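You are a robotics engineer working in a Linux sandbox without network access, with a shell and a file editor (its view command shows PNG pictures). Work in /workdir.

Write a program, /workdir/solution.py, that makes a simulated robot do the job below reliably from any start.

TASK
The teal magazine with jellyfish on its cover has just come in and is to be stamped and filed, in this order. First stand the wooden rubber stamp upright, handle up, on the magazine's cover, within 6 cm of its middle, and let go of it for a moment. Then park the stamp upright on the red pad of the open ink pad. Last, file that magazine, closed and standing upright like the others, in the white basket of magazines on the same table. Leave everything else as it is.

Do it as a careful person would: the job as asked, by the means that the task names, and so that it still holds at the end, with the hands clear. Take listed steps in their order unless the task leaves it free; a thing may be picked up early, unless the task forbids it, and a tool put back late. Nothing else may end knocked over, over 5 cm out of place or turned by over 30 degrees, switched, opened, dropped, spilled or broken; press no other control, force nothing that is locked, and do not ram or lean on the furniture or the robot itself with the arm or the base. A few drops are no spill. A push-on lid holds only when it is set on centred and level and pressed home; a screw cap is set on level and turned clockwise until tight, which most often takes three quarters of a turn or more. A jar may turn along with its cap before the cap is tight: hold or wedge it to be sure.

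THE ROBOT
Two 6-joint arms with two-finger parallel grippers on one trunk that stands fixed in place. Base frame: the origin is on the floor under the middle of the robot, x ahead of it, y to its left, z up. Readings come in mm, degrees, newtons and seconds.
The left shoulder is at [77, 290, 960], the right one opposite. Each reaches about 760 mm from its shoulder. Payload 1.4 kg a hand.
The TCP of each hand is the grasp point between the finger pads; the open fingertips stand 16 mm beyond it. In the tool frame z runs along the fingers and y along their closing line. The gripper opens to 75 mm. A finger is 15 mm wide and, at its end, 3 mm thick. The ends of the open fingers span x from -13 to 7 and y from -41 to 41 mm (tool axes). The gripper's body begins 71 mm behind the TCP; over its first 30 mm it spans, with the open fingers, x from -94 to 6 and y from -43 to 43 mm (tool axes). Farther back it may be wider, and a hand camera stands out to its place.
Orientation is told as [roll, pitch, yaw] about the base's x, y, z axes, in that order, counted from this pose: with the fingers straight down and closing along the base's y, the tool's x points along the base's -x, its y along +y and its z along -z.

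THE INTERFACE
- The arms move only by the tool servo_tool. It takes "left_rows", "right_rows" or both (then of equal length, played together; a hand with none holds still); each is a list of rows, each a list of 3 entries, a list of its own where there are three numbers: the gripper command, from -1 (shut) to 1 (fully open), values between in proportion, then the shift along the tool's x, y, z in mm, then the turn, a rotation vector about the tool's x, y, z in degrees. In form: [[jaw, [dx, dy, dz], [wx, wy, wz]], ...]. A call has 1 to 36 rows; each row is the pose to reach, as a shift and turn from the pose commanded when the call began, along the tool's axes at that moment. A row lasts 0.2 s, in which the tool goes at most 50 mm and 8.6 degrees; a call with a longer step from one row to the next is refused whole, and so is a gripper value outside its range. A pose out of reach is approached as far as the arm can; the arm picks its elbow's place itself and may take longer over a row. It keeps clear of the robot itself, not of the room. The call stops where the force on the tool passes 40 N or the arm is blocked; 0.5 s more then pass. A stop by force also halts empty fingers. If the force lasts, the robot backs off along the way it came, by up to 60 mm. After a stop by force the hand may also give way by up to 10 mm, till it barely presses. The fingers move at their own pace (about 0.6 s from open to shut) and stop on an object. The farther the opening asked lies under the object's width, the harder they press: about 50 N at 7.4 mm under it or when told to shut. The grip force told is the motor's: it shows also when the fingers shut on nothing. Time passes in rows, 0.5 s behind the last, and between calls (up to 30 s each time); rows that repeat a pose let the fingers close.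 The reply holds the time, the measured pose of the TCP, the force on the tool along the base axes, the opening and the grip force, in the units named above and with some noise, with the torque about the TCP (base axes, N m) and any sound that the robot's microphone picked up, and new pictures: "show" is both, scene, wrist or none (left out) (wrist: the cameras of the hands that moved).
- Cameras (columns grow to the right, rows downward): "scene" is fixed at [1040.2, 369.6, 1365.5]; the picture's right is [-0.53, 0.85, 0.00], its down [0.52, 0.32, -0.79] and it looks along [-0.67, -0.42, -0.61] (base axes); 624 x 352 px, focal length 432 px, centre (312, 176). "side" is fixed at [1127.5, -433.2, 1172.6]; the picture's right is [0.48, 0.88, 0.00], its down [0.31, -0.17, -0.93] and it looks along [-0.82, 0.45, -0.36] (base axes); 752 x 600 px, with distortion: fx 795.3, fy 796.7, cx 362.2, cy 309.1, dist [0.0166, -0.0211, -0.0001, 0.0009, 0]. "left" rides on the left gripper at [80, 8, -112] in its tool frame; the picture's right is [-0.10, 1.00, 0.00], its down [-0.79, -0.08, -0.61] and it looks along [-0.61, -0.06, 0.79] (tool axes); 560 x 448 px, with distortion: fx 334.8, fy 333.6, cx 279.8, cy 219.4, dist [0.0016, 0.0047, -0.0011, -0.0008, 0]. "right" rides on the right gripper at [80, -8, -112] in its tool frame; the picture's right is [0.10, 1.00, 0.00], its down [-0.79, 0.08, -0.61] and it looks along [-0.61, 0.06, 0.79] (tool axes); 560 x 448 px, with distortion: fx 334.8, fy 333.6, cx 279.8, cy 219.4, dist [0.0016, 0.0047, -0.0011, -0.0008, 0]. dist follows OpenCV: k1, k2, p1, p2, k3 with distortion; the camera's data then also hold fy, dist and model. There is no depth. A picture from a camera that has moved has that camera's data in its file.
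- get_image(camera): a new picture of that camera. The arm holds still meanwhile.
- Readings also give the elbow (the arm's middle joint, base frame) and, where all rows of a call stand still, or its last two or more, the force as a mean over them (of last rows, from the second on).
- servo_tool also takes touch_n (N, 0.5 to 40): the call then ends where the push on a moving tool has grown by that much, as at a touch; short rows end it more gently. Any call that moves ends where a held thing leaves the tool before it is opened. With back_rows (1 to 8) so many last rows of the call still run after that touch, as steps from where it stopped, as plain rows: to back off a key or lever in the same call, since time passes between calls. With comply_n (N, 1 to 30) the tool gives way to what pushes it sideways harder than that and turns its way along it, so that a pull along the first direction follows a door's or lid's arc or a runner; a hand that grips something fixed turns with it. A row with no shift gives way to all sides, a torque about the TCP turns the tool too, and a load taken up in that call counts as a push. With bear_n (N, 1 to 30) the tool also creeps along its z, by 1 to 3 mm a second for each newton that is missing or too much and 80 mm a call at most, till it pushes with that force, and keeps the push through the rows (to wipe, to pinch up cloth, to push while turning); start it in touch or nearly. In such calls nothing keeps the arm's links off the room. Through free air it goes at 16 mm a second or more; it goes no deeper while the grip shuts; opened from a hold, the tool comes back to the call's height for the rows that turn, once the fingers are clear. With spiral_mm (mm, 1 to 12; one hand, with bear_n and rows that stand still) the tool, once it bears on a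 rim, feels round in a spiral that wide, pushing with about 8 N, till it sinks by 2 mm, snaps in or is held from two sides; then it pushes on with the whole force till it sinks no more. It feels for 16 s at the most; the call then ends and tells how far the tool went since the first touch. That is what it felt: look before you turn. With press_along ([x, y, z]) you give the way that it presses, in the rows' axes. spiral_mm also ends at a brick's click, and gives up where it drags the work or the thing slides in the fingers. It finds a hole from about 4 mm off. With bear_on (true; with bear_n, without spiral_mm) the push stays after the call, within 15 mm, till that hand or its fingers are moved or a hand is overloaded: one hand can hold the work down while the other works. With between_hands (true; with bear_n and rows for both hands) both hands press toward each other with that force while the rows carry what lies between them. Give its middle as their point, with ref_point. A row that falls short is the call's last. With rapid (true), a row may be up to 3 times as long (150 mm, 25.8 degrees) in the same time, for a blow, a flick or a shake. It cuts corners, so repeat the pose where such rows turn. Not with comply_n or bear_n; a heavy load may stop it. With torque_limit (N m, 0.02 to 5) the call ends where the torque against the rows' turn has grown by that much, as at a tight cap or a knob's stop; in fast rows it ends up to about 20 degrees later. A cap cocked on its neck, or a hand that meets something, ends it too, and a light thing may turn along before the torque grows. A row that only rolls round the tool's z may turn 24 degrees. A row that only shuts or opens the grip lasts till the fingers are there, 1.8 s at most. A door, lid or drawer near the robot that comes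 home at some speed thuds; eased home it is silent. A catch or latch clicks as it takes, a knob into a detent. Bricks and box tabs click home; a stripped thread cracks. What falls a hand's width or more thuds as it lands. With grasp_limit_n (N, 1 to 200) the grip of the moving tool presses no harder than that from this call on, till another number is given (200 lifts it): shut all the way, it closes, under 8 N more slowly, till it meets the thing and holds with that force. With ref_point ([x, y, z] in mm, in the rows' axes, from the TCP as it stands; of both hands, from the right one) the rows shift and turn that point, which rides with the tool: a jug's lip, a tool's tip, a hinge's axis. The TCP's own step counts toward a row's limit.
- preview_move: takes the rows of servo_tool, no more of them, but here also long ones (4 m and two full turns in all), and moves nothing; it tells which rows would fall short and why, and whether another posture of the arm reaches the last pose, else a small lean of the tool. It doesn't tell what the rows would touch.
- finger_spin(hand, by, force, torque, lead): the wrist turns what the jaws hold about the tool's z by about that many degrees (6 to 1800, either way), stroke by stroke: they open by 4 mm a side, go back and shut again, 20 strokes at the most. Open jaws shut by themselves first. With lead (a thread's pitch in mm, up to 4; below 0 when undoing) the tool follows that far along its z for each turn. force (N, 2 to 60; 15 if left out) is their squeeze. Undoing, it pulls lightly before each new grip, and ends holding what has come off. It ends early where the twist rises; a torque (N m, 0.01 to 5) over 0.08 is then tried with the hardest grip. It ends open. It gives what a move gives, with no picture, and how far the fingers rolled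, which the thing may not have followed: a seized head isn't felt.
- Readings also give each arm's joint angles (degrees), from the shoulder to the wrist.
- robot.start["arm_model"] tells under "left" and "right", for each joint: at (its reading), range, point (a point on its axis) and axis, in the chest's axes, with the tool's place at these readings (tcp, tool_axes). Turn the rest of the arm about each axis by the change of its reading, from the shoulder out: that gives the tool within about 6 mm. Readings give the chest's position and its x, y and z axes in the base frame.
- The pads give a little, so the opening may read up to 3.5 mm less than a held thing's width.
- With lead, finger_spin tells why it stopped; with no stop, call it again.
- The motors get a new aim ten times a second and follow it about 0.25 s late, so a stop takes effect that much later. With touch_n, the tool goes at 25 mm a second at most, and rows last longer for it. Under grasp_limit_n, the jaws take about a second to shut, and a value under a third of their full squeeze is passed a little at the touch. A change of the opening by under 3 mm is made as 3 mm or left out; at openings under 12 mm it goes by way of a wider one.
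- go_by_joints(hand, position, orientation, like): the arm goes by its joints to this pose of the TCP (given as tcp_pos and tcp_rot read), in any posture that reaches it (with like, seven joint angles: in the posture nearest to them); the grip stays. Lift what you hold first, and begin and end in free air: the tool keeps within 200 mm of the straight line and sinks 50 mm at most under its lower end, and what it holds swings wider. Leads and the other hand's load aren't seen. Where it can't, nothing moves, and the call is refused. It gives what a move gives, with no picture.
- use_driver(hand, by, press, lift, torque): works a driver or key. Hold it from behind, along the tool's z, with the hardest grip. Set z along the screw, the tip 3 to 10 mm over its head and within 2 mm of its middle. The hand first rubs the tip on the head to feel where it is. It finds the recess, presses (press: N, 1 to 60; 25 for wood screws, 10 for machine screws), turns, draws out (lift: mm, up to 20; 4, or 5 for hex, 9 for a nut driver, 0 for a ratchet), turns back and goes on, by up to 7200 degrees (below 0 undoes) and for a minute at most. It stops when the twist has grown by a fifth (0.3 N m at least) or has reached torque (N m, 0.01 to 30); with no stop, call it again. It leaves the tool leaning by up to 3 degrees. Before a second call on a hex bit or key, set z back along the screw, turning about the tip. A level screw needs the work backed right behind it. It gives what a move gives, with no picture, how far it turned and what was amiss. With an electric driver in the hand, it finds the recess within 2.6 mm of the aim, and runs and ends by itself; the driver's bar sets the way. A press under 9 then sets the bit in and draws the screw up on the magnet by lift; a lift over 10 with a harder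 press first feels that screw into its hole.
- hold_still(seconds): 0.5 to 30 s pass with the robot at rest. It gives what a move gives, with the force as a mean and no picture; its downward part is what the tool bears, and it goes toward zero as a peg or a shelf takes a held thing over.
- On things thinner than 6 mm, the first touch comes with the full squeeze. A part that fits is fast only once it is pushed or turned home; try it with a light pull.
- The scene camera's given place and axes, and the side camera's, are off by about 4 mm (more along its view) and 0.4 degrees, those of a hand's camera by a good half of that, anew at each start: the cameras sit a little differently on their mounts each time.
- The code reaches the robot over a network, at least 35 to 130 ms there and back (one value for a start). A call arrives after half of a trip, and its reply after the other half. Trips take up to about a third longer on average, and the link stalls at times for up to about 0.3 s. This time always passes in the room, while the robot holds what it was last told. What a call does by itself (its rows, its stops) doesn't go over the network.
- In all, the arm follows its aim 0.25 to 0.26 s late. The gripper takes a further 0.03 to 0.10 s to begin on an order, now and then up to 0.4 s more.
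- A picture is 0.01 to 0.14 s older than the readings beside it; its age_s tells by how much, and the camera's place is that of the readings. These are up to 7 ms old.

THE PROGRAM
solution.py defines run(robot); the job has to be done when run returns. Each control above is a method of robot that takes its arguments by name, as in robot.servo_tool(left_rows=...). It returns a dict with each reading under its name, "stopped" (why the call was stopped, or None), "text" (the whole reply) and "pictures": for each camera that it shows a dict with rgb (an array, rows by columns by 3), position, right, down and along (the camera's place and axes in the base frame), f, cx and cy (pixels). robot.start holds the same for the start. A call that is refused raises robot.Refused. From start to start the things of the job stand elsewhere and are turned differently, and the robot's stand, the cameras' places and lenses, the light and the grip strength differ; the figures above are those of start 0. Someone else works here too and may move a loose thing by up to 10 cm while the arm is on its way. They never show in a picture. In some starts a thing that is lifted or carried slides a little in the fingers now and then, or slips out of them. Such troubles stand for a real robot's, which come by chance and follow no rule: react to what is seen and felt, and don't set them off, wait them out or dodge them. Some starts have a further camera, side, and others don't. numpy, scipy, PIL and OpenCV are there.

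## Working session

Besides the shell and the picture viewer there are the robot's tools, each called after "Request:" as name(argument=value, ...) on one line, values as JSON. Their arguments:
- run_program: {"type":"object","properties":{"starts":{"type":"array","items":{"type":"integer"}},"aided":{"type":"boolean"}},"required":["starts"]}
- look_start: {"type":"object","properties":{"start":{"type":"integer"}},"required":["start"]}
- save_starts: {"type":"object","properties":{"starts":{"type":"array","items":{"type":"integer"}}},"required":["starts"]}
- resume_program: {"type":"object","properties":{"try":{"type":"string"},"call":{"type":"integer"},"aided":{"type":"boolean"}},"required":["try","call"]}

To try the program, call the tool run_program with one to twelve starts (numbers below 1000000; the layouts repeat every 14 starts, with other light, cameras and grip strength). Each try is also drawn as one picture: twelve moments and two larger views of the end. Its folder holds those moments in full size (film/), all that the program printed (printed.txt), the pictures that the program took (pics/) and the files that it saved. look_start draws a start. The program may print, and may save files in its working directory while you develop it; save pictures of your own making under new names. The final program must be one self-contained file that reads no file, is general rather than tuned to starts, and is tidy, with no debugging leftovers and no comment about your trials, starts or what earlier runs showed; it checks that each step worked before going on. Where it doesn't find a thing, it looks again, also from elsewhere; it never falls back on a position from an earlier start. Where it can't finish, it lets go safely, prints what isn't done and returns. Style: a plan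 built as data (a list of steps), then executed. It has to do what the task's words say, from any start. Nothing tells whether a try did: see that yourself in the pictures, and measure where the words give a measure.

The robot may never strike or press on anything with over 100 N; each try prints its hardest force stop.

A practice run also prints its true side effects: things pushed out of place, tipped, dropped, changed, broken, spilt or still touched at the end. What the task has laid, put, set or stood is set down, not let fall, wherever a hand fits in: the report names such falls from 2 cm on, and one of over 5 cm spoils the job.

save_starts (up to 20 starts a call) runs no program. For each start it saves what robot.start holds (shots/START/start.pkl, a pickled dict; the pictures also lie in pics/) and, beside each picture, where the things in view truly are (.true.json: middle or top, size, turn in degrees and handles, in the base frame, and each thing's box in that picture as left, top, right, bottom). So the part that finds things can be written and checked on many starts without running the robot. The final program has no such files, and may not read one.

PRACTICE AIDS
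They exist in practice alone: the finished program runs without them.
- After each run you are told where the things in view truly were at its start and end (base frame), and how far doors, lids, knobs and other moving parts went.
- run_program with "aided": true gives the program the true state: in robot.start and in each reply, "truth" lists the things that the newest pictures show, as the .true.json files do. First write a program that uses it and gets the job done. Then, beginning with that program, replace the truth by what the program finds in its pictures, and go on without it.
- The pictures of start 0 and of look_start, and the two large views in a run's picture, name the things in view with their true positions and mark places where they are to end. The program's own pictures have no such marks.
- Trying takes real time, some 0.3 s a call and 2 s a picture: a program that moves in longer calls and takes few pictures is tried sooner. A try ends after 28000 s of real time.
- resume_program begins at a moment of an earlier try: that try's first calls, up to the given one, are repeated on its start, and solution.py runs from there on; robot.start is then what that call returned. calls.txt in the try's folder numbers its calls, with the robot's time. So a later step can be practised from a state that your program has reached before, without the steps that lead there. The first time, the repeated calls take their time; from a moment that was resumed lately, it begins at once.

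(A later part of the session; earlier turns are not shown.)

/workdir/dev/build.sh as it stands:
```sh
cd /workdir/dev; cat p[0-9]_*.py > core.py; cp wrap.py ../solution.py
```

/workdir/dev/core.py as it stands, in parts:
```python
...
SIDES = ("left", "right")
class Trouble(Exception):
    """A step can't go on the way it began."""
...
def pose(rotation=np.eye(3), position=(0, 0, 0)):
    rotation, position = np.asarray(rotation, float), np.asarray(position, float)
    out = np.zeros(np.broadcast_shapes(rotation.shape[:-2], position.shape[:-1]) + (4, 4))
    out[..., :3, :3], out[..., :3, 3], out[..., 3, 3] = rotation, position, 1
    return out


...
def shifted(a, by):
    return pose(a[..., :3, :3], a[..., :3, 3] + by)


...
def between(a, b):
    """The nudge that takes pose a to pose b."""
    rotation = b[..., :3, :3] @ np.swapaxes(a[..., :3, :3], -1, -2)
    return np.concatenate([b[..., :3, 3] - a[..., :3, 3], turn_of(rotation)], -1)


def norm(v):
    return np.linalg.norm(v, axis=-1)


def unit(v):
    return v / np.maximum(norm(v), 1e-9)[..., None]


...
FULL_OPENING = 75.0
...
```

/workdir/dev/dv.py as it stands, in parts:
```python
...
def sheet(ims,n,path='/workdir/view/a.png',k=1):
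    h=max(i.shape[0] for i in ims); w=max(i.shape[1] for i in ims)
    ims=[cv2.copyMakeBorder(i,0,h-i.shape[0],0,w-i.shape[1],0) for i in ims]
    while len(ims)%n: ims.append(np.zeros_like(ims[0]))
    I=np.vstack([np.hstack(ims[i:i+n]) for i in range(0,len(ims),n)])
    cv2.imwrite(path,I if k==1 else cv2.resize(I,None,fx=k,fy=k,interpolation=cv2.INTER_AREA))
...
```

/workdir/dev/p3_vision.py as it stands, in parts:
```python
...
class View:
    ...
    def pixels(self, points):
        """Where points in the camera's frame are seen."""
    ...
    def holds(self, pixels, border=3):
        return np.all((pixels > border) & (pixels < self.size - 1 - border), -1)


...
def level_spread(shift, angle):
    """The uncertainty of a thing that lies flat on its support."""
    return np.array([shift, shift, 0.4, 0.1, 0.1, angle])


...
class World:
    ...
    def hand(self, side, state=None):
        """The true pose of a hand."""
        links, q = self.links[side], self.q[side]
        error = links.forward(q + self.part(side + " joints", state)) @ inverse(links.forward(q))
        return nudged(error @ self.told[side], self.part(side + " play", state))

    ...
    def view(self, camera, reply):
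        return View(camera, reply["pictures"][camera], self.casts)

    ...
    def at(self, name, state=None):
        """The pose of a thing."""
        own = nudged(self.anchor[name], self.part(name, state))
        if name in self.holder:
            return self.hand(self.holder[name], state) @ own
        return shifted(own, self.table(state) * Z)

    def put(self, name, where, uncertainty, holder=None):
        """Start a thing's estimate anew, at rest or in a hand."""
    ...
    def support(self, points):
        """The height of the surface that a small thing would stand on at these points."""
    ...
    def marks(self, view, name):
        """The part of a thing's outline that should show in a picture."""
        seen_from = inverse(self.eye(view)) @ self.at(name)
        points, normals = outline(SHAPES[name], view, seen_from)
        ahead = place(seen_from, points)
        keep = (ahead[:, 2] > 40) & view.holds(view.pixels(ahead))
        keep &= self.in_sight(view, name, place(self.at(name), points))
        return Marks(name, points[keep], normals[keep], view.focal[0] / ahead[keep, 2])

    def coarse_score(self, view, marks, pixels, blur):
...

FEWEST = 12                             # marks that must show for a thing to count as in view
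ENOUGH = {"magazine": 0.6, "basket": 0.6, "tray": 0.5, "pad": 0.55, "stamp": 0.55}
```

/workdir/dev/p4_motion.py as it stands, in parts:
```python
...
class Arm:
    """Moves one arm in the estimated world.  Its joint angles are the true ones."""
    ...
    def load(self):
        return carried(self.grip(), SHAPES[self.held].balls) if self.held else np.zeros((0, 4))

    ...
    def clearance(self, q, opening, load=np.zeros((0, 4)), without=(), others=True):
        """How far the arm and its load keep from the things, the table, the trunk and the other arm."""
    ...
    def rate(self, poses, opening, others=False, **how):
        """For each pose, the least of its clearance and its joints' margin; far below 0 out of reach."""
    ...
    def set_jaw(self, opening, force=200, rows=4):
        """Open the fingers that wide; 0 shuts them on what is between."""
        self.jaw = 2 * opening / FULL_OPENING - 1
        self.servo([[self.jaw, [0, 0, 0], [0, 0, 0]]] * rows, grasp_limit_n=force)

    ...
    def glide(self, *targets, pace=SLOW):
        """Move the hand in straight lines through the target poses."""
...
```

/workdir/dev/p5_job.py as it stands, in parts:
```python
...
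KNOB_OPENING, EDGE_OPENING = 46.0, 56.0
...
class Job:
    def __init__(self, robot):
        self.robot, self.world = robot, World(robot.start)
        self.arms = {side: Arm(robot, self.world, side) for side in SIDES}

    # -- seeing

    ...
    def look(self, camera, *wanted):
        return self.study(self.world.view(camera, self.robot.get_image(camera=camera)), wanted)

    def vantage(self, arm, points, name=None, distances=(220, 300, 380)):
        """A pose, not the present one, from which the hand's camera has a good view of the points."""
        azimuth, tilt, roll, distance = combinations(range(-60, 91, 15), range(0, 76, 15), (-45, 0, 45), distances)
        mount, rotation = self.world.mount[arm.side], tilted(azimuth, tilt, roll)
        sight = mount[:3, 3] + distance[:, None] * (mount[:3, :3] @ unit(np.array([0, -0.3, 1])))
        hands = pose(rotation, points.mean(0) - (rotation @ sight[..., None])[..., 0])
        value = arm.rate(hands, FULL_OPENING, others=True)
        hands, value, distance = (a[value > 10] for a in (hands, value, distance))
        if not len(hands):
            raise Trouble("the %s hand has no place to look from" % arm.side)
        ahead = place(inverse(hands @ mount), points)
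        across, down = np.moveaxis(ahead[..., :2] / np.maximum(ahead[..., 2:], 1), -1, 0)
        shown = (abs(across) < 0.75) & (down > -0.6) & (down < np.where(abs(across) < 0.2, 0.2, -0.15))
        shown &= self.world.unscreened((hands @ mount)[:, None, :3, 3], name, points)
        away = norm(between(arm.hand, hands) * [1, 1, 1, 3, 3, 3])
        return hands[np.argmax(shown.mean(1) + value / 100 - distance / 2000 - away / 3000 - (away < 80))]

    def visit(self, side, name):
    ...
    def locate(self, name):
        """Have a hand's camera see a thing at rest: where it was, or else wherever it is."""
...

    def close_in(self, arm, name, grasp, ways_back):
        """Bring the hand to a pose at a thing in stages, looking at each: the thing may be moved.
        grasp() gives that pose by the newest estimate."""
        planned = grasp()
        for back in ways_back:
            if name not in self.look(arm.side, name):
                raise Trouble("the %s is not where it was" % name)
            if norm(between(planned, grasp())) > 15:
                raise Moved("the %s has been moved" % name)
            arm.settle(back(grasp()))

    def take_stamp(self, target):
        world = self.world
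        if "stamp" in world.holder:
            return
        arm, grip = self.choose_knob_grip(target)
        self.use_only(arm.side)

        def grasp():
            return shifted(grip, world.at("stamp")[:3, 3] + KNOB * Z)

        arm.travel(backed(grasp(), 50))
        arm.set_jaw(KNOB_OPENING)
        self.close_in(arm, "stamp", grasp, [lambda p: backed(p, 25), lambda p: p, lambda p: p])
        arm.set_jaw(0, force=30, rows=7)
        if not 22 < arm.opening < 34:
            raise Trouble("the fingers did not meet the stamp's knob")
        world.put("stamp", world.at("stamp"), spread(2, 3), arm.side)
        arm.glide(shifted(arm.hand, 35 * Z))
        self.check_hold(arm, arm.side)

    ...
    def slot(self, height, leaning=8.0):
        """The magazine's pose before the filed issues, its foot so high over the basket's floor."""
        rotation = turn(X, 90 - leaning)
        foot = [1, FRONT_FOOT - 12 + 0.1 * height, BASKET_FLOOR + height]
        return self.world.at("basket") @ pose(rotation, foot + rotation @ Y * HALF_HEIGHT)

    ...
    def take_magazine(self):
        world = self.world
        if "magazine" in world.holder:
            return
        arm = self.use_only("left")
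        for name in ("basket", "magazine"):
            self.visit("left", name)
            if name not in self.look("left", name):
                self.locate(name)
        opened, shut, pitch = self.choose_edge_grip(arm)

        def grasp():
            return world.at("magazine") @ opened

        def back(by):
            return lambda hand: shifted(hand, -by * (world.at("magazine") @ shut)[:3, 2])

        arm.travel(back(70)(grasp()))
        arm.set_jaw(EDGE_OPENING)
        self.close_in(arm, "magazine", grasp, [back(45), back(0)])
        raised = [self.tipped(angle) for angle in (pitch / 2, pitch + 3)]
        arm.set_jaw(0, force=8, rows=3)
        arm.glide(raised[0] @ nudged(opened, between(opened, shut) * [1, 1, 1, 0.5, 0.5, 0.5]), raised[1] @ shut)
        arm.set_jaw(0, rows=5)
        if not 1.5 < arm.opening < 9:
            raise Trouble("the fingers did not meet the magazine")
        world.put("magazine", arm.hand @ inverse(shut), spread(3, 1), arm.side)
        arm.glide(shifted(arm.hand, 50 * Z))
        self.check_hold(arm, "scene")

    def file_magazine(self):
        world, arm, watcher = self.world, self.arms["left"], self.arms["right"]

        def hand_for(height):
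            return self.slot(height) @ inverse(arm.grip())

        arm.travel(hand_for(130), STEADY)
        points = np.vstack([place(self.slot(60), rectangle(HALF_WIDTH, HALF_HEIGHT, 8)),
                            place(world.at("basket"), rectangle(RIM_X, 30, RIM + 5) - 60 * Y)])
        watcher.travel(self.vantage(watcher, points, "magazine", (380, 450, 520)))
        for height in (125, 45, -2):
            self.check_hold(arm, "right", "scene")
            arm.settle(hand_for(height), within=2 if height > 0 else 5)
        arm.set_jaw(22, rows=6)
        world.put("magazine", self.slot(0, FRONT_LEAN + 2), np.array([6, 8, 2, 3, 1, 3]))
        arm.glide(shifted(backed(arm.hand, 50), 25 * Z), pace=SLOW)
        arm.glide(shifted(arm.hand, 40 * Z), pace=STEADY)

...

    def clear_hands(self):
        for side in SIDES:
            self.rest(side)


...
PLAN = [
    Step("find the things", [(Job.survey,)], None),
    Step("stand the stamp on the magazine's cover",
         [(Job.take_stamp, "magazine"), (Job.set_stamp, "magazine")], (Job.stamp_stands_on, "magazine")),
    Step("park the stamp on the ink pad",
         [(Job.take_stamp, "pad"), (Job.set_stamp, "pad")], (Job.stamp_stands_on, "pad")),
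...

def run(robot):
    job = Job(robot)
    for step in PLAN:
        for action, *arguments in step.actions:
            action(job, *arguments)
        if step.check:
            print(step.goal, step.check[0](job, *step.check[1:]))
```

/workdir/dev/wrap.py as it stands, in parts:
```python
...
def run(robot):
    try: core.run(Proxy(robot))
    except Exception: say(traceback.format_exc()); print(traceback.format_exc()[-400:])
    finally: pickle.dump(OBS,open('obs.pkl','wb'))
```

View /workdir/runs/005_start0/film.png

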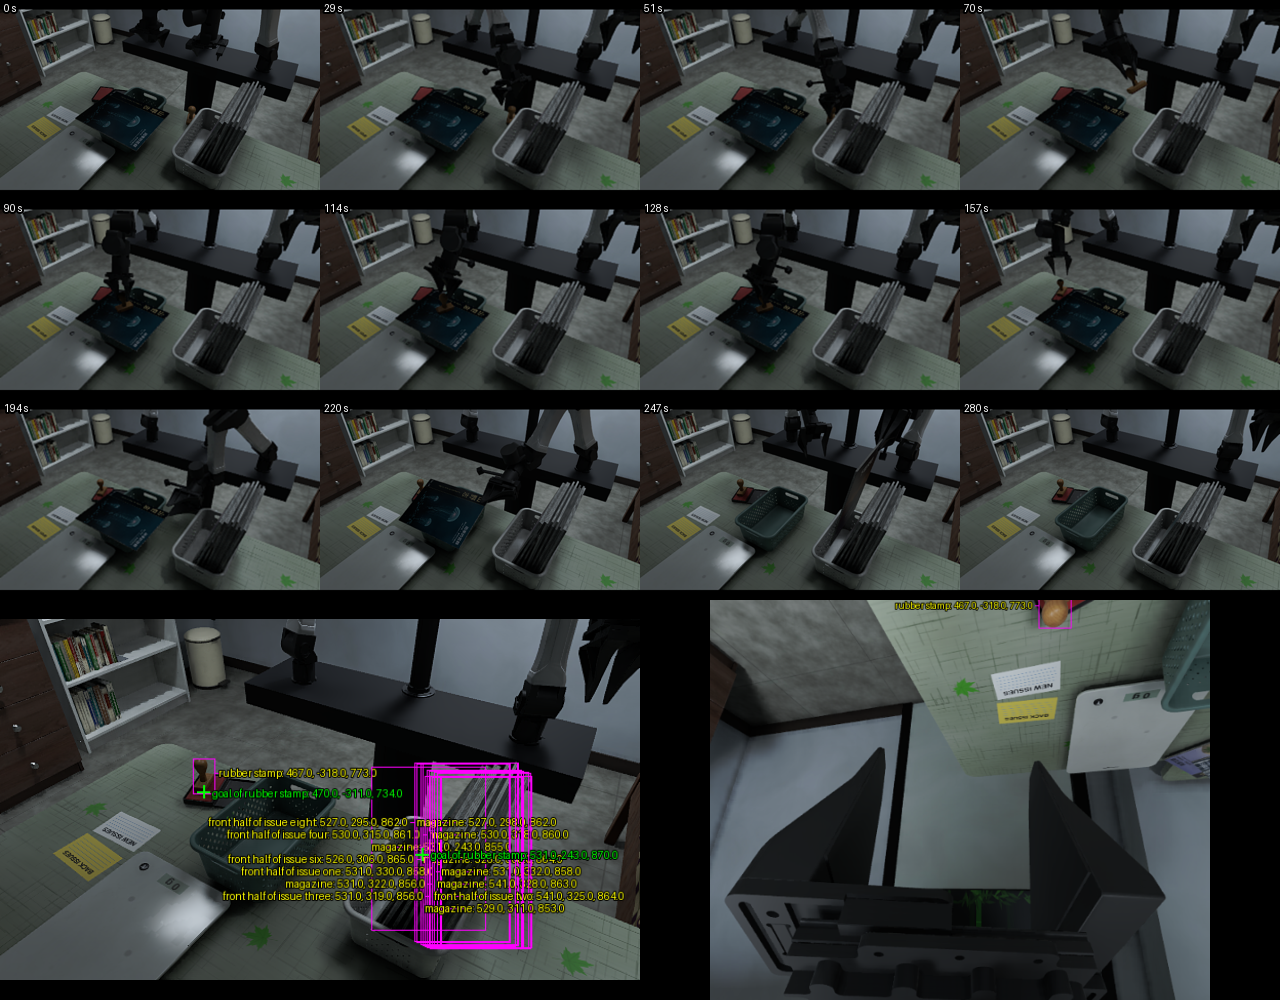

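```bash
cd /workdir; cut -c1-170 runs/005_start0/log.txt | sed 's/, /,/g'
```

```text
[  0   0.0] survey
[  0   0.0] OBS0 scene mag+189/0.86[-13,-8,1] bas+49/0.88 tra+48/0.85 pad+42/1.00[-18,-11,1] sta+65/0.77[-17,-6,1]
[  0   0.0] OBS1 right mag+85/0.86[-12,-8,0] bas+17/0.94 tra+34/0.79 pad+65/1.00[-14,-9,0] sta+95/0.69[-14,-5,0]
[  0   0.0] OBS2 left mag+100/0.82[-11,-7,0] bas+37/0.84 tra+33/0.88 sta+78/0.82[-10,-6,1]
[  0   0.0] locate pad
[  0   0.0]   route left room 66 0s
[  1   8.8]   l 14 rows [319.2,396.7,1091.6] w 74.9 g 0.1 F [0.7,-0.2,-0.3] 
[  1   8.8]   route right room 37 0s
[  2  12.2]   r 13 rows [428.1,-287.6,808.5] w 74.9 g 0.0 F [0.0,1.7,2.8] 
[  3  12.2] OBS3 right mag-11/0.00 tra+12/0.75 pad+65/0.92[-11,-7,0]
[  3  12.2] locate stamp
[  3  12.2]   route right room 27 1s
[  4  20.4]   r 27 rows [364.0,62.6,826.0] w 74.9 g 0.1 F [-0.8,0.4,2.2] 
[  5  20.4] OBS4 right mag-20/0.10 bas+50/0.64 tra-9/0.56 sta+105/0.76[-9,-6,0]
[  5  20.4] take_stamp magazine
[  5  20.4] choose_knob_grip magazine
[  5  20.4]    -> right ([0.0,0.0,0.0],[1.7,4.7,-8.7],[-9.4,3.4,0.0]) 3s
[  5  20.4]   route right room 27 0s
[  6  29.3]   r 16 rows [385.9,89.2,820.0] w 74.9 g 0.0 F [-5.1,-5.4,0.9] 
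[  7  30.9]   r 4 rows [386.2,90.8,820.1] w 46.1 g 0.0 F [-2.6,-4.7,0.3] 
[  8  30.9] OBS5 right mag-2/0.50 bas+38/0.55 tra-4/0.25 sta+100/0.83[-8,-5,0]
[  9  34.2]   r 8 rows [396.3,105.7,800.9] w 46.1 g 0.0 F [-4.1,-4.7,0.7] 
[ 10  36.0]   r 6 rows [390.9,104.9,797.9] w 46.1 g 0.1 F [0.6,-0.1,0.8] 
[ 11  38.0]   r 7 rows [395.8,105.1,799.8] w 46.1 g 0.1 F [-1.2,-0.8,-1.3] 
[ 12  39.6]   r 5 rows [394.3,104.6,799.5] w 46.1 g 0.1 F [1.5,1.4,-1.8] 
[ 12  39.6]   settled [0.3,-0.4,-0.6,-0.1,-0.2,0.0]
[ 13  39.6] OBS6 right bas+32/0.62 sta+108/0.84[-7,-5,0]
[ 14  44.1]   r 10 rows [400.4,117.4,782.5] w 46.1 g 0.1 F [-4.0,-3.8,1.3] 
[ 15  45.7]   r 5 rows [397.8,118.1,777.6] w 46.1 g 0.1 F [0.8,1.1,0.7] 
[ 16  47.1]   r 4 rows [397.8,117.3,778.5] w 46.1 g 0.1 F [-2.1,-3.3,0.1] 
[ 17  48.6]   r 4 rows [401.0,116.9,780.3] w 46.1 g 0.0 F [-3.2,-3.0,-0.3] 
[ 17  48.6]   settled [1.8,-0.3,1.3,0.0,-0.0,-0.2]
[ 18  48.6] OBS7 right bas+24/0.50 sta+105/0.85[-7,-4,0]
[ 19  50.7]   r 4 rows [401.9,118.5,779.7] w 46.1 g 0.0 F [-3.6,-3.5,1.4] 
[ 20  52.7]   r 7 rows [400.9,115.6,775.3] w 46.1 g 0.0 F [2.3,3.5,-1.2] 
[ 21  54.1]   r 4 rows [401.2,115.4,779.6] w 46.1 g 0.1 F [-1.2,0.3,-1.5] 
[ 22  55.9]   r 6 rows [402.1,117.5,780.5] w 46.1 g 0.0 F [-0.1,-0.3,-1.2] 
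[ 22  55.9]   settled [0.6,0.9,2.0,0.1,0.1,0.1]
[ 23  58.5]   r 7 rows [402.0,118.6,780.7] w 29.8 g 27.9 F [2.3,2.6,-0.1] 
[ 24  61.3]   r 11 rows [399.5,115.3,806.9] w 29.5 g 26.6 F [-0.2,-0.3,-2.5] 
[ 25  61.3] OBS8 right bas+22/0.77 sta+94/0.95[-6,-2,-2]tilt1/1
[ 25  61.3] set_stamp magazine
[ 25  61.3]   route right room 25 1s
[ 26  70.1]   r 31 rows [535.2,80.5,1012.5] w 29.5 g 27.1 F [1.8,1.8,-1.5] 
[ 27  76.9]   r 31 rows [579.6,-78.1,927.2] w 29.5 g 26.9 F [-4.8,-0.6,-2.0] 
[ 28  76.9] OBS9 right mag+90/0.99[-5,-5,1] bas+19/0.63 tra-1/0.00 sta+95/0.74[-4,-2,-1]tilt1/1
[ 29  81.2]   r 10 rows [584.4,-81.7,892.2] w 29.5 g 26.9 F [-2.6,-0.9,0.3] 
[ 30  83.2]   r 7 rows [585.9,-78.2,891.2] w 29.5 g 27.3 F [6.3,2.4,0.3] 
[ 31  84.9]   r 5 rows [582.3,-79.7,890.4] w 29.5 g 27.5 F [1.7,0.7,-0.8] 
[ 32  86.5]   r 5 rows [587.3,-77.0,900.1] w 29.5 g 27.0 F [-0.4,0.5,-1.7] 
[ 32  86.5]   settled [2.7,1.9,5.2,0.4,-0.5,0.0]
[ 33  86.5] OBS10 right mag+89/0.98[-4,-4,1] bas+18/0.72 tra-1/0.00 sta+95/0.71[-4,-2,-1]tilt1/1
[ 34  90.2]   r 7 rows [585.6,-77.7,886.3] w 29.5 g 27.0 F [3.6,2.4,1.5] 
[ 35  92.0]   r 6 rows [586.7,-76.1,882.9] w 29.5 g 27.2 F [-7.4,-3.1,-1.0] 
[ 35  92.0]   settled [1.6,1.2,0.6,0.2,-0.2,0.1]
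[ 36  94.4]   r 8 rows [587.7,-74.5,883.7] w 53.5 g 0.1 F [-2.0,-0.6,0.6] 
[ 37  98.1]   r 15 rows [564.9,-84.9,922.8] w 53.5 g 0.1 F [6.2,3.3,0.3] 
[ 38 100.5]   r 4 rows [564.6,-84.2,922.2] w 74.6 g 0.1 F [-0.7,0.6,-0.2] 
[ 39 100.5] OBS11 right mag+116/0.97[-4,-4,1] bas+21/0.62 tra-3/0.00 sta+102/0.80[-6,-3,1]
[ 39 100.5] PRINT stand the stamp on the magazine's cover True
[ 39 100.5] take_stamp pad
[ 39 100.5] choose_knob_grip pad
[ 39 100.5]    -> right ([0.0,0.0,0.0],[5.6,-1.0,-8.2],[1.7,9.8,0.0]) 3s
[ 39 100.5]   route right room 31 0s
[ 40 107.9]   r 12 rows [551.3,-72.8,920.5] w 74.6 g 0.1 F [-2.0,-1.5,-3.3] 
[ 41 109.5]   r 4 rows [551.5,-72.8,920.6] w 45.6 g 0.1 F [-0.5,-0.5,-1.0] 
[ 42 109.5] OBS12 right mag+121/0.98[-3,-4,1] sta+104/0.78[-5,-3,1]
[ 43 112.8]   r 10 rows [571.0,-73.8,904.9] w 45.6 g 0.2 F [-9.8,-5.4,-0.4] 
[ 44 114.4]   r 5 rows [570.6,-74.6,899.6] w 45.6 g 0.1 F [-2.3,-1.5,0.1] 
[ 44 114.4]   settled [0.5,-1.1,-0.2,0.2,-0.1,0.0]
[ 45 114.4] OBS13 right mag+108/0.98[-3,-4,1] sta+101/0.70[-5,-3,1]
[ 46 117.7]   r 9 rows [583.0,-74.8,879.9] w 45.6 g 0.1 F [-5.5,-2.1,-0.9] 
[ 47 119.1]   r 4 rows [586.0,-78.9,879.0] w 45.6 g 0.0 F [-6.8,-3.6,-0.4] 
[ 48 121.1]   r 7 rows [583.9,-76.9,876.7] w 45.6 g 0.2 F [3.0,0.2,-0.5] 
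[ 49 122.7]   r 5 rows [584.6,-78.5,874.9] w 45.6 g 0.0 F [6.5,3.6,1.6] 
[ 49 122.7]   settled [0.3,-0.9,-3.9,-0.2,0.5,-0.0]
[ 50 122.7] OBS14 right mag+99/0.98[-3,-4,1] sta+100/0.64[-5,-3,1]
[ 51 125.4]   r 7 rows [584.6,-76.5,878.6] w 45.6 g 0.0 F [5.3,2.3,0.3] 
[ 51 125.4]   settled [-0.7,0.2,-0.8,-0.0,-0.0,0.3]
[ 52 128.0]   r 7 rows [584.4,-76.5,879.4] w 29.8 g 27.9 F [4.6,2.5,0.3] 
[ 53 130.8]   r 11 rows [584.6,-77.2,914.5] w 29.8 g 27.7 F [-4.9,-2.0,-1.0] 
[ 54 130.8] OBS15 right mag+59/0.97[-3,-4,1] sta+89/0.65[-2,-3,-1]tilt3/1
[ 54 130.8] set_stamp pad
[ 54 130.8]   route right room 33 0s
[ 55 137.9]   r 24 rows [639.1,-180.4,969.5] w 29.8 g 27.2 F [6.0,2.2,0.7] 
[ 56 143.3]   r 24 rows [466.5,-315.0,829.5] w 29.8 g 27.7 F [3.3,0.4,-0.5] 
[ 57 143.3] OBS16 right mag-112/0.13 bas+16/0.62 tra+47/0.68 pad+22/1.00[-4,-5,1] sta+89/0.72[0,-2,-4]tilt1/2
[ 58 147.8]   r 9 rows [467.0,-315.9,808.6] w 29.8 g 27.4 F [0.6,-0.8,0.9] 
[ 58 147.8]   settled [0.6,-0.5,1.4,0.0,-0.2,-0.0]
[ 59 147.8] OBS17 right mag-102/0.12 bas-10/0.70 tra+45/0.73 pad+26/0.88[-4,-5,0] sta+88/0.72[0,0,-4]tilt2/2
[ 60 151.5]   r 6 rows [466.9,-313.0,793.3] w 29.8 g 27.5 F [-0.2,0.1,2.5] 
[ 60 151.5]   settled [0.5,0.5,0.1,0.1,-0.3,0.2]
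[ 61 153.9]   r 8 rows [467.2,-313.2,793.3] w 53.8 g 0.1 F [0.5,0.0,1.3] 
[ 62 157.4]   r 14 rows [446.0,-326.7,835.5] w 53.8 g 0.1 F [2.7,-0.4,-0.9] 
[ 63 158.9]   r 4 rows [445.5,-327.1,835.9] w 74.6 g 0.1 F [4.3,0.9,-0.7] 
[ 64 158.9] OBS18 right mag-77/0.04 bas-10/0.70 tra+58/0.72 pad+41/1.00[-3,-3,0] sta+97/0.89[-2,-3,0]
[ 64 158.9] PRINT park the stamp on the ink pad True
[ 64 158.9] take_magazine
[ 64 158.9]   route right room 32 0s
[ 65 164.5]   r 17 rows [312.7,-388.8,1089.2] w 74.6 g 0.1 F [0.4,0.9,-1.9] 
[ 65 164.5]   route left room 29 1s
[ 66 171.0]   l 25 rows [375.1,214.4,876.9] w 74.9 g 0.0 F [0.6,0.2,2.2] 
[ 67 171.0] OBS19 left mag+54/0.72[-2,-2,0] bas+49/0.63 tra-11/0.64
[ 67 171.0]   route left room 23 0s
[ 68 175.3]   l 14 rows [444.7,16.0,882.1] w 74.9 g 0.0 F [-3.3,2.6,1.4] 
[ 69 175.3] OBS20 left mag+189/0.63[-28,0,0] tra+20/0.50 pad+13/1.00[-2,-4,0] sta+55/0.96[-2,-3,0]
[ 69 175.3] choose_edge_grip
[ 69 175.3]    -> ([-62.5,119.5,0.0],[9.7,0.0,-2.4],[-2.4,0.0,-9.7]) ([-62.5,119.5,0.0],[10.0,0.0,0.0],[0.0,0.0,-10.0]) 14.0 0s
[ 69 175.3]   route left room 14 1s
[ 70 183.5]   l 21 rows [475.0,50.3,938.6] w 74.9 g 0.1 F [0.3,0.5,1.9] 
[ 71 188.3]   l 21 rows [453.9,50.5,815.5] w 74.9 g 0.0 F [-1.8,1.0,2.4] 
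[ 72 189.9]   l 4 rows [454.0,50.2,815.6] w 55.9 g 0.1 F [-1.6,0.1,3.1] 
[ 73 189.9] OBS21 left mag+71/0.72[-28,-1,0] bas+24/0.46 tra-15/0.20
[ 74 193.9]   l 8 rows [474.4,54.3,813.6] w 55.9 g 0.1 F [-3.0,0.7,3.2] 
[ 75 195.5]   l 5 rows [473.5,53.2,809.7] w 55.9 g 0.0 F [-0.8,0.3,-2.9] 
[ 76 196.9]   l 4 rows [476.9,52.1,815.6] w 55.9 g 0.1 F [-1.5,-0.2,1.0] 
[ 77 199.0]   l 7 rows [473.5,54.2,813.7] w 55.9 g 0.1 F [1.4,-0.2,2.1] 
[ 77 199.0]   settled [-1.5,1.2,0.2,-0.1,-0.2,0.5]
[ 78 199.0] OBS22 left mag+68/0.76[-28,-2,0] bas+23/0.39 tra-12/0.08
[ 79 203.9]   l 13 rows [519.5,51.5,812.3] w 55.9 g 0.1 F [-2.5,0.9,1.9] 
[ 80 205.3]   l 4 rows [520.8,52.8,811.9] w 55.9 g 0.1 F [0.6,-1.7,1.0] 
[ 81 206.5]   l 3 rows [520.7,53.0,812.6] w 55.9 g 0.2 F [0.3,-0.9,0.6] 
[ 81 206.5]   settled [0.4,0.0,-0.7,-0.2,0.1,-0.4]
[ 82 210.9]   l 3 rows [522.9,52.4,824.1] w 8.4 g 11.2 F [-1.1,1.1,0.7] 
[ 83 215.1]   l 15 rows [531.8,51.8,864.0] w 4.8 g 10.8 F [0.6,0.3,-2.1] 
[ 84 216.7]   l 5 rows [531.9,52.1,864.0] w 4.6 g 50.0 F [0.0,-0.9,-1.9] 
[ 85 220.1]   l 14 rows [527.1,55.2,890.7] w 4.6 g 49.7 F [0.1,-0.5,-3.7] 
[ 86 220.1] OBS23 scene mag+178/0.95[-3,-4,-2] bas+49/0.59 tra+44/0.84 pad-9/1.00 sta+60/1.00[-3,-4,0]
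[ 86 220.1] file_magazine
[ 86 220.1]   route left room 13 1s
[ 87 230.3]   l 29 rows [540.9,270.5,1102.7] w 4.6 g 50.4 F [3.8,0.2,-2.5] 
[ 88 236.7]   l 29 rows [440.6,251.5,1101.7] w 4.6 g 49.9 F [3.6,-0.6,-0.3] 
[ 88 236.7]   route right room 60 0s
[ 89 241.7]   r 21 rows [313.4,-16.6,953.3] w 74.6 g 0.1 F [0.8,-0.5,2.0] 
[ 90 241.7] OBS24 right mag+177/0.89 bas+50/0.84 tra+27/0.93
[ 91 241.7] OBS25 scene mag-182/0.14 bas+42/0.86 tra+98/0.89 pad+46/1.00[-2,-4,0] sta+102/0.94[-2,-4,0]
[ 92 245.8]   l 5 rows [439.9,251.8,1105.5] w 4.6 g 49.6 F [2.3,0.5,0.2] 
[ 92 245.8]   settled [-0.0,1.0,-0.9,0.0,0.7,0.3]
[ 93 245.8] OBS26 right mag+177/0.89[0,-1,-1] bas+50/0.78 tra+27/0.93
[ 94 245.8] OBS27 scene mag-182/0.13 bas+41/0.83 tra+98/0.86 pad+46/1.00[-2,-4,0] sta+102/0.96[-2,-4,0]
[ 95 253.2]   l 21 rows [445.6,240.5,1025.6] w 4.6 g 49.8 F [-0.3,0.2,-0.2] 
[ 96 255.2]   l 7 rows [442.1,241.5,1024.8] w 4.6 g 49.9 F [3.5,-0.7,-1.8] 
[ 96 255.2]   settled [1.1,-0.3,-0.9,0.1,-0.2,-0.1]
[ 97 255.2] OBS28 right mag+132/0.95 bas+48/0.92 tra+28/0.89
[ 98 255.2] OBS29 scene mag-175/0.15 bas+41/0.85 tra+98/0.86 pad+46/1.00[-2,-4,-1] sta+102/0.93[-3,-4,0]
[ 99 260.9]   l 13 rows [442.9,236.9,979.9] w 4.6 g 49.7 F [0.5,0.3,1.9] 
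[ 99 260.9]   settled [1.7,-0.4,1.3,0.1,-0.5,-0.1]
[100 262.9]   l 6 rows [444.2,236.0,988.4] w 21.6 g 0.7 F [2.3,0.1,-1.5] 
[101 266.5]   l 15 rows [396.8,236.3,1027.1] w 21.6 g 0.0 F [2.8,-0.3,-0.1] 
[102 268.3]   l 6 rows [394.2,237.4,1062.4] w 21.6 g 0.1 F [0.1,-0.8,-3.3] 
[103 268.3] OBS30 right mag+113/0.96 bas+50/0.80 tra+28/0.93
[104 268.3] OBS31 scene mag-174/0.09 bas+48/0.85 tra+98/0.91 pad+46/1.00[-2,-4,-1] sta+102/0.94[-3,-4,0]
[104 268.3] PRINT file the magazine in the white basket True
[104 268.3] clear_hands
[104 268.3]   route left room 38 0s
[105 274.6]   l 20 rows [314.3,395.8,1091.8] w 21.6 g 0.0 F [-1.7,-1.7,-2.3] 
[105 274.6]   route right room 59 0s
[106 279.5]   r 21 rows [310.3,-387.5,1089.3] w 74.6 g 0.0 F [-0.7,1.2,-4.1] 
```

```bash
cd /workdir/dev; cat > show.py <<'E'
import sys,glob
from dv import *
d=glob.glob(f'/workdir/runs/{int(sys.argv[1]):03d}_*')[0]
ims=[]
for a in sys.argv[2:]:
    I=cv2.imread(f'{d}/obs{int(a):02d}.jpg'); 
    if I.shape[1]>560: I=cv2.resize(I,(560,316))
    I=I[:370].copy(); cv2.putText(I,a,(5,20),0,.7,(255,255,255),2); ims.append(I)
sheet(ims,2)
E
python3 show.py 5 19 20 22 16
```

```text
(no output)
```

View /workdir/view/a.png

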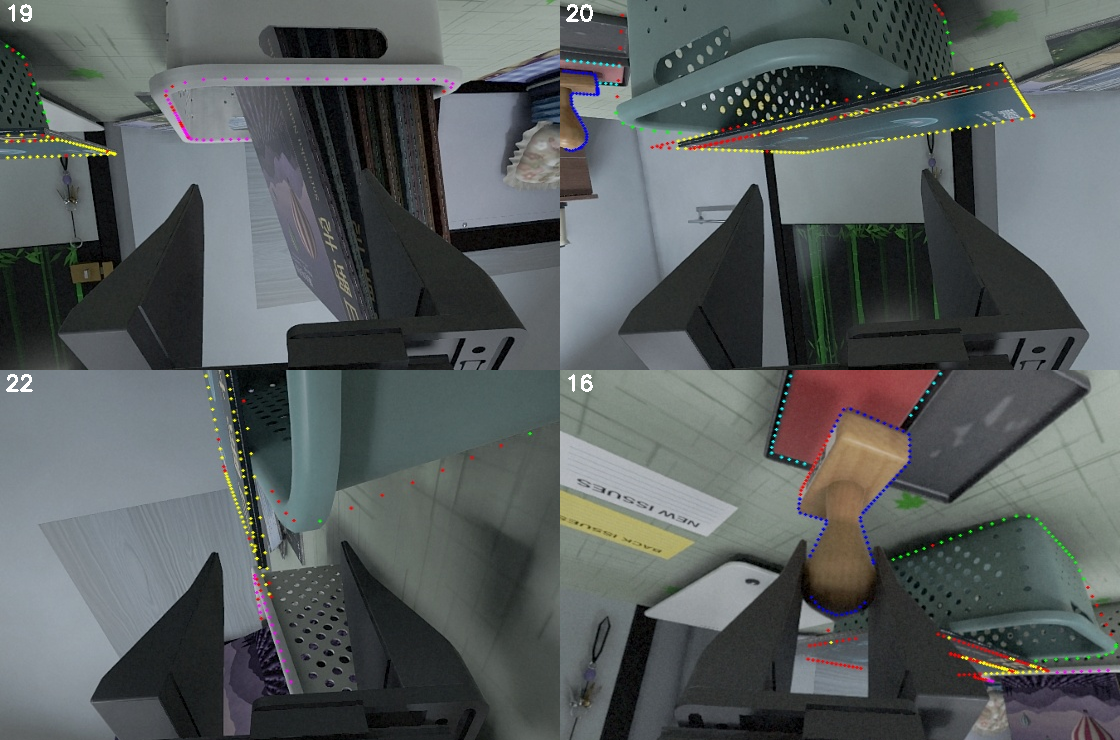

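```bash
cd /workdir/runs/005_start0; ls | head -50 | tr '\n' ' '; head -c 900 calls.txt; du -sh .
```

```text
calls.txt film film.png log.txt obs.pkl obs00.jpg obs01.jpg obs02.jpg obs03.jpg obs04.jpg obs05.jpg obs06.jpg obs07.jpg obs08.jpg obs09.jpg obs10.jpg obs11.jpg obs12.jpg obs13.jpg obs14.jpg obs15.jpg obs16.jpg obs17.jpg obs18.jpg obs19.jpg obs20.jpg obs21.jpg obs22.jpg obs23.jpg obs24.jpg obs25.jpg obs26.jpg obs27.jpg obs28.jpg obs29.jpg obs30.jpg obs31.jpg pics printed.txt solution.py 1 8.8 s servo_tool
2 12.2 s servo_tool
3 12.3 s get_image
4 20.4 s servo_tool
5 20.6 s get_image
6 29.3 s servo_tool
7 30.9 s servo_tool
8 31.0 s get_image
9 34.2 s servo_tool
10 36.0 s servo_tool
11 38.0 s servo_tool
12 39.6 s servo_tool
13 39.7 s get_image
14 44.1 s servo_tool
15 45.7 s servo_tool
16 47.1 s servo_tool
17 48.6 s servo_tool
18 48.6 s get_image
19 50.7 s servo_tool
20 52.7 s servo_tool
21 54.1 s servo_tool
22 55.9 s servo_tool
23 58.5 s servo_tool
24 61.3 s servo_tool
25 61.4 s get_image
26 70.1 s servo_tool
27 76.9 s servo_tool
28 77.0 s get_image
29 81.2 s servo_tool
30 83.2 s servo_tool
31 84.9 s servo_tool
32 86.5 s servo_tool
33 86.6 s get_image
34 90.2 s servo_tool
35 92.0 s servo_tool
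36 94.4 s servo_tool
37 98.1 s servo_tool
38 100.5 s servo_tool
39 100.6 s get_image
40 107.9 s servo_tool
41 109.5 s servo_tool
42 109.6 s get_image
43 112.8 s servo_tool
44 114.4 s 30M	.
```

```bash
cd /workdir/dev; export OPENBLAS_NUM_THREADS=1
python3 - <<'E'
s=open('p3_vision.py').read()
s=s.replace('''        keep = (ahead[:, 2] > 40) & view.holds(view.pixels(ahead))
''','''        keep = (ahead[:, 2] > 40) & view.holds(view.pixels(ahead))
        if name in FLAT:
            keep &= -unit(ahead) @ seen_from[:3, 2] > 0.25
''')
s=s.replace('''FEWEST = 12 ''','''FLAT = ("magazine", "basket", "pad")    # their outlines tell nothing at a grazing angle
FEWEST = 12 ''')
open('p3_vision.py','w').write(s)
s=open('p4_motion.py').read()
s=s.rstrip()+'''

    def retreat(self):
        """Draw the hand out of a tight place, in a straight line."""
        if self.clearance(self.joints, self.opening, self.load()) > 15:
            return
        back = -self.hand[:3, 2]
        ways = unit(np.array([back, back * [1, 1, 0], back + Z, Z]))
        poses = shifted(self.hand, np.arange(10, 61, 10)[:, None, None] * ways)
        value = self.rate(poses, self.opening, load=self.load())
        best = np.argmax(value.min(0) + value.mean(0))
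        if value[:, best].min() > -50:
            self.glide(poses[-1, best])


'''
open('p4_motion.py','w').write(s)
s=open('p5_job.py').read()
s=s.replace('''    def vantage(self, arm, points, name=None, distances=(220, 300, 380)):
        """A pose, not the present one, from which the hand's camera has a good view of the points."""''','''    def vantage(self, arm, points, name=None, distances=(250, 320, 400), facing=Z):
        """A pose, not the present one, from which the hand's camera has a good view of the points."""''')
s=s.replace('''        away = norm(between(arm.hand, hands) * [1, 1, 1, 3, 3, 3])
        return hands[np.argmax(shown.mean(1) + value / 100 - distance / 2000 - away / 3000 - (away < 80))]
''','''        square = np.minimum(unit((hands @ mount)[:, :3, 3] - points.mean(0)) @ facing, 0.8)
        away = norm(between(arm.hand, hands) * [1, 1, 1, 3, 3, 3])
        return hands[np.argmax(shown.mean(1) + 1.5 * square + value / 100 - distance / 2000
                               - away / 3000 - (away < 80))]
''')
s=s.replace('''"magazine", (380, 450, 520)))''','''"magazine", (380, 450, 520), self.slot(60)[:3, 2]))''')
s=s.replace('''    def close_in(self, arm, name, grasp, ways_back):''','''    def close_in(self, arm, name, camera, grasp, ways_back):''').replace("if name not in self.look(arm.side, name):\n                raise Trouble(\"the %s is not where","if name not in self.look(camera, name):\n                raise Trouble(\"the %s is not where")
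s=s.replace('self.close_in(arm, "stamp", grasp,','self.close_in(arm, "stamp", arm.side, grasp,').replace('self.close_in(arm, "magazine", grasp,','self.close_in(arm, "magazine", "scene", grasp,')
s=s.replace('''    def clear_hands(self):''','''    def recover(self):
        """After trouble: tell what the hands still hold, and free the empty ones."""
        for arm in self.arms.values():
            name = arm.held
            if name and arm.opening < {"stamp": 20, "magazine": 1.5}[name]:
                foot = self.world.at(name)[:3, 3] * [1, 1, 0]
                self.world.put(name, pose(position=foot + self.world.support(foot[None]) * Z), level_spread(5, 5))
            if not arm.held:
                if arm.jaw < -0.9:
                    arm.set_jaw(KNOB_OPENING)
                arm.retreat()
                arm.set_jaw(FULL_OPENING)

    def clear_hands(self):''')
s=s.replace('''        if "stamp" in world.holder:
            return
        arm, grip''','''        if "stamp" in world.holder:
            return
        if self.unsure:
            self.locate("stamp")
        arm, grip''')
s=s.replace('''        self.arms = {side: Arm(robot, self.world, side) for side in SIDES}
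''','''        self.arms = {side: Arm(robot, self.world, side) for side in SIDES}
        self.unsure = False
''')
a=s.index('def run(robot):')
s=s[:a]+'''def attempt(job, step):
    """Carry out a step, anew after trouble; True once its check has passed."""
    for _ in range(4):
        try:
            if job.unsure:
                job.recover()
            for action, *arguments in step.actions:
                action(job, *arguments)
            if not step.check or step.check[0](job, *step.check[1:]):
                job.unsure = False
                return True
            raise Trouble("its check failed")
        except Trouble as trouble:
            print("Trying again to %s: %s." % (step.goal, trouble))
            job.unsure = True
    return False


def run(robot):
    job = Job(robot)
    for number, step in enumerate(PLAN):
        if not attempt(job, step):
            print("Not done: " + "; ".join(step.goal for step in PLAN[number:]) + ".")
            return
'''
open('p5_job.py','w').write(s)
s=open('wrap.py').read()
s=s.replace("                snd=[","                CALLS.append(dict(side=side,k=k,q=rep.get(side+'_joint angles'),pos=rep.get(side+'_tcp_pos'),rot=rep.get(side+'_tcp_rot'),F=rep.get(side+'_force'),stopped=rep['stopped'],t=S['t'],call=S['call'],text=rep['text'] if rep['stopped'] else ''))\n                snd=[")
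s=s.replace("OBS=[];","OBS=[]; CALLS=[];").replace("finally: pickle.dump(OBS,open('obs.pkl','wb'))","finally: pickle.dump(OBS,open('obs.pkl','wb')); pickle.dump(({k:v for k,v in robot.start.items() if k!='pictures'},CALLS),open('calls.pkl','wb'))")
open('wrap.py','w').write(s)
E
sh build.sh
cat > brief.sh <<'E'
# brief.sh RUN : log without the plain motion lines
for r in "$@"; do d=$(ls -d /workdir/runs/$(printf %03d $r)_*); echo "== $d"; grep -v -E 'rows .*\] *$|route|choose_|settled' $d/log.txt | sed 's/, /,/g' | cut -c1-${W:-150}; done
E
```

```text
(no output)
```

Request:
run_program(starts=[1,5], aided=true)

```text
start 1: the program ran to its end; ended at 247 s after 94 calls; force stops 0; side effects: none; picture: runs/006_start1/film.png
truly, at the start (base frame, mm): rubber stamp middle [342.0, -95.0, 759.0], turned 89.0 degrees; magazine middle [560.0, -60.0, 819.0], turned 0.0 degrees; ink pad top [368.0, -401.0, 734.0], turned -89.0 degrees; white plastic basket top [480.0, 250.0, 723.0], turned 0.0 degrees; front half of issue thirteen middle [482.0, 251.0, 857.0], turned to -0.0 degrees (shut 0.0, open 178.0); magazine middle [482.0, 254.0, 856.0], turned 0.0 degrees; front half of issue twelve middle [487.0, 263.0, 858.0], turned to -0.0 degrees (shut 0.0, open 178.0); front half of issue eleven middle [479.0, 274.0, 859.0], turned to -0.0 degrees (shut 0.0, open 178.0); magazine middle [487.0, 265.0, 857.0], turned 0.0 degrees; magazine middle [479.0, 276.0, 858.0], turned 0.0 degrees; front half of issue ten middle [483.0, 285.0, 860.0], turned to -0.0 degrees (shut 0.0, open 178.0); magazine middle [483.0, 287.0, 859.0], turned 0.0 degrees; front half of issue eight middle [477.0, 295.0, 862.0], turned to -0.0 degrees (shut 0.0, open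 178.0); magazine middle [477.0, 298.0, 862.0], turned 0.0 degrees; front half of issue nine middle [482.0, 289.0, 855.0], turned to -0.0 degrees (shut 0.0, open 178.0); magazine middle [482.0, 292.0, 855.0], turned 0.0 degrees
truly, at the end (base frame, mm): rubber stamp middle [363.0, -400.0, 773.0], turned 92.0 degrees; magazine middle [484.0, 243.0, 855.0], turned 0.0 degrees; ink pad top [368.0, -401.0, 734.0], turned -89.0 degrees; magazine middle [476.0, 308.0, 864.0], turned 0.0 degrees; front half of issue six middle [476.0, 306.0, 865.0], turned to -0.0 degrees (shut 0.0, open 178.0); magazine middle [480.0, 318.0, 860.0], turned 0.0 degrees; front half of issue four middle [480.0, 315.0, 861.0], turned to -0.0 degrees (shut 0.0, open 178.0); magazine middle [491.0, 328.0, 863.0], turned 0.0 degrees; front half of issue two middle [491.0, 325.0, 864.0], turned to -0.0 degrees (shut 0.0, open 178.0); magazine middle [477.0, 298.0, 862.0], turned 0.0 degrees; front half of issue eight middle [477.0, 295.0, 862.0], turned to -0.0 degrees (shut 0.0, open 178.0); magazine middle [481.0, 322.0, 856.0], turned 0.0 degrees; front half of issue three middle [481.0, 319.0, 856.0], turned to -0.0 degrees (shut 0.0, open 178.0); magazine middle [479.0, 312.0, 853.0], turned 0.0 degrees; front half of issue five middle [479.0, 309.0, 854.0], turned to -0.0 degrees (shut 0.0, open 178.0); magazine middle [481.0, 302.0, 857.0], turned 0.0 degrees
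truly, parts that move: front half of issue thirteen turns from 0 (shut) to 178 (open) degrees: -0 at the start, -0 to -0 on the way, -0 at the end; front half of issue twelve turns from 0 (shut) to 178 (open) degrees: -0 at the start, -0 to -0 on the way, -0 at the end; front half of issue eleven turns from 0 (shut) to 178 (open) degrees: -0 at the start, -0 to -0 on the way, -0 at the end; front half of issue ten turns from 0 (shut) to 178 (open) degrees: -0 at the start, -0 to -0 on the way, -0 at the end; front half of issue eight turns from 0 (shut) to 178 (open) degrees: -0 at the start, -0 to -0 on the way, -0 at the end; front half of issue nine turns from 0 (shut) to 178 (open) degrees: -0 at the start, -0 to -0 on the way, -0 at the end; front half of issue six turns from 0 (shut) to 178 (open) degrees: -0 at the start, -0 to -0 on the way, -0 at the end; front half of issue one turns from 0 (shut) to 178 (open) degrees: -0 at the start, -0 to -0 on the way, -0 at the end

start 5: the program ran to its end; ended at 290 s after 121 calls; force stops 0; side effects: magazine is still touched; magazine cover is still touched; picture: runs/006_start5/film.png
truly, at the start (base frame, mm): rubber stamp middle [495.0, 137.0, 759.0], turned -162.0 degrees; magazine middle [610.0, -10.0, 819.0], turned 0.0 degrees; ink pad top [537.0, -176.0, 734.0], turned 99.0 degrees; front half of issue thirteen middle [531.0, 301.0, 857.0], turned to -0.0 degrees (shut 0.0, open 178.0); magazine middle [531.0, 304.0, 856.0], turned 0.0 degrees; front half of issue eleven middle [529.0, 324.0, 859.0], turned to -0.0 degrees (shut 0.0, open 178.0); magazine middle [529.0, 326.0, 858.0], turned 0.0 degrees; front half of issue twelve middle [537.0, 313.0, 858.0], turned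 to -0.0 degrees (shut 0.0, open 178.0); magazine middle [537.0, 315.0, 857.0], turned 0.0 degrees; front half of issue eight middle [527.0, 345.0, 862.0], turned to -0.0 degrees (shut 0.0, open 178.0); front half of issue ten middle [533.0, 335.0, 860.0], turned to -0.0 degrees (shut 0.0, open 178.0); magazine middle [527.0, 348.0, 862.0], turned 0.0 degrees; magazine middle [533.0, 337.0, 859.0], turned 0.0 degrees; front half of issue six middle [526.0, 356.0, 865.0], turned to -0.0 degrees (shut 0.0, open 178.0); front half of issue nine middle [532.0, 339.0, 855.0], turned to -0.0 degrees (shut 0.0, open 178.0); magazine middle [526.0, 358.0, 864.0], turned 0.0 degrees
truly, at the end (base frame, mm): rubber stamp middle [537.0, -174.0, 773.0], turned -81.0 degrees; magazine middle [531.0, 284.0, 985.0], turned -1.0 degrees; ink pad top [537.0, -176.0, 734.0], turned 99.0 degrees; front half of issue fourteen middle [531.0, 282.0, 985.0], turned to -0.0 degrees (shut 0.0, open 178.0); plastic basket middle [552.0, -7.0, 769.0], turned 0.0 degrees; ink pad middle [501.0, -182.0, 728.0], turned 99.0 degrees; front half of issue six middle [526.0, 356.0, 865.0], turned to -0.0 degrees (shut 0.0, open 178.0); front half of issue eight middle [527.0, 345.0, 862.0], turned to -0.0 degrees (shut 0.0, open 178.0); front half of issue eleven middle [529.0, 324.0, 859.0], turned to -0.0 degrees (shut 0.0, open 178.0); front half of issue ten middle [533.0, 335.0, 860.0], turned to -0.0 degrees (shut 0.0, open 178.0); front half of issue thirteen middle [531.0, 301.0, 857.0], turned to -0.0 degrees (shut 0.0, open 178.0); front half of issue twelve middle [537.0, 313.0, 858.0], turned to -0.0 degrees (shut 0.0, open 178.0); front half of issue two middle [540.0, 376.0, 864.0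], turned to -0.0 degrees (shut 0.0, open 178.0); parcel scale tare button middle [729.0, -173.0, 743.0], slid to -0.0 (shut 0.0, open 2.0); plastic basket middle [530.0, 300.0, 769.0], turned 0.0 degrees; index card middle [665.0, -310.0, 720.0], turned -88.0 degrees
truly, parts that move: front half of issue thirteen turns from 0 (shut) to 178 (open) degrees: -0 at the start, -0 to -0 on the way, -0 at the end; front half of issue eleven turns from 0 (shut) to 178 (open) degrees: -0 at the start, -0 to -0 on the way, -0 at the end; front half of issue twelve turns from 0 (shut) to 178 (open) degrees: -0 at the start, -0 to -0 on the way, -0 at the end; front half of issue eight turns from 0 (shut) to 178 (open) degrees: -0 at the start, -0 to -0 on the way, -0 at the end; front half of issue ten turns from 0 (shut) to 178 (open) degrees: -0 at the start, -0 to -0 on the way, -0 at the end; front half of issue six turns from 0 (shut) to 178 (open) degrees: -0 at the start, -0 to -0 on the way, -0 at the end; front half of issue nine turns from 0 (shut) to 178 (open) degrees: -0 at the start, -0 to -0 on the way, -0 at the end; front half of issue four turns from 0 (shut) to 178 (open) degrees: -0 at the start, -0 to -0 on the way, -0 at the end
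Trying again to file the magazine in the white basket: the left arm can't reach there.
Trying again to file the magazine in the white basket: the left arm can't reach there.
Trying again to file the magazine in the white basket: the left arm can't reach there.
Trying again to file the magazine in the white basket: the left arm can't reach there.
Not done: file the magazine in the white basket; take the hands clear.
```

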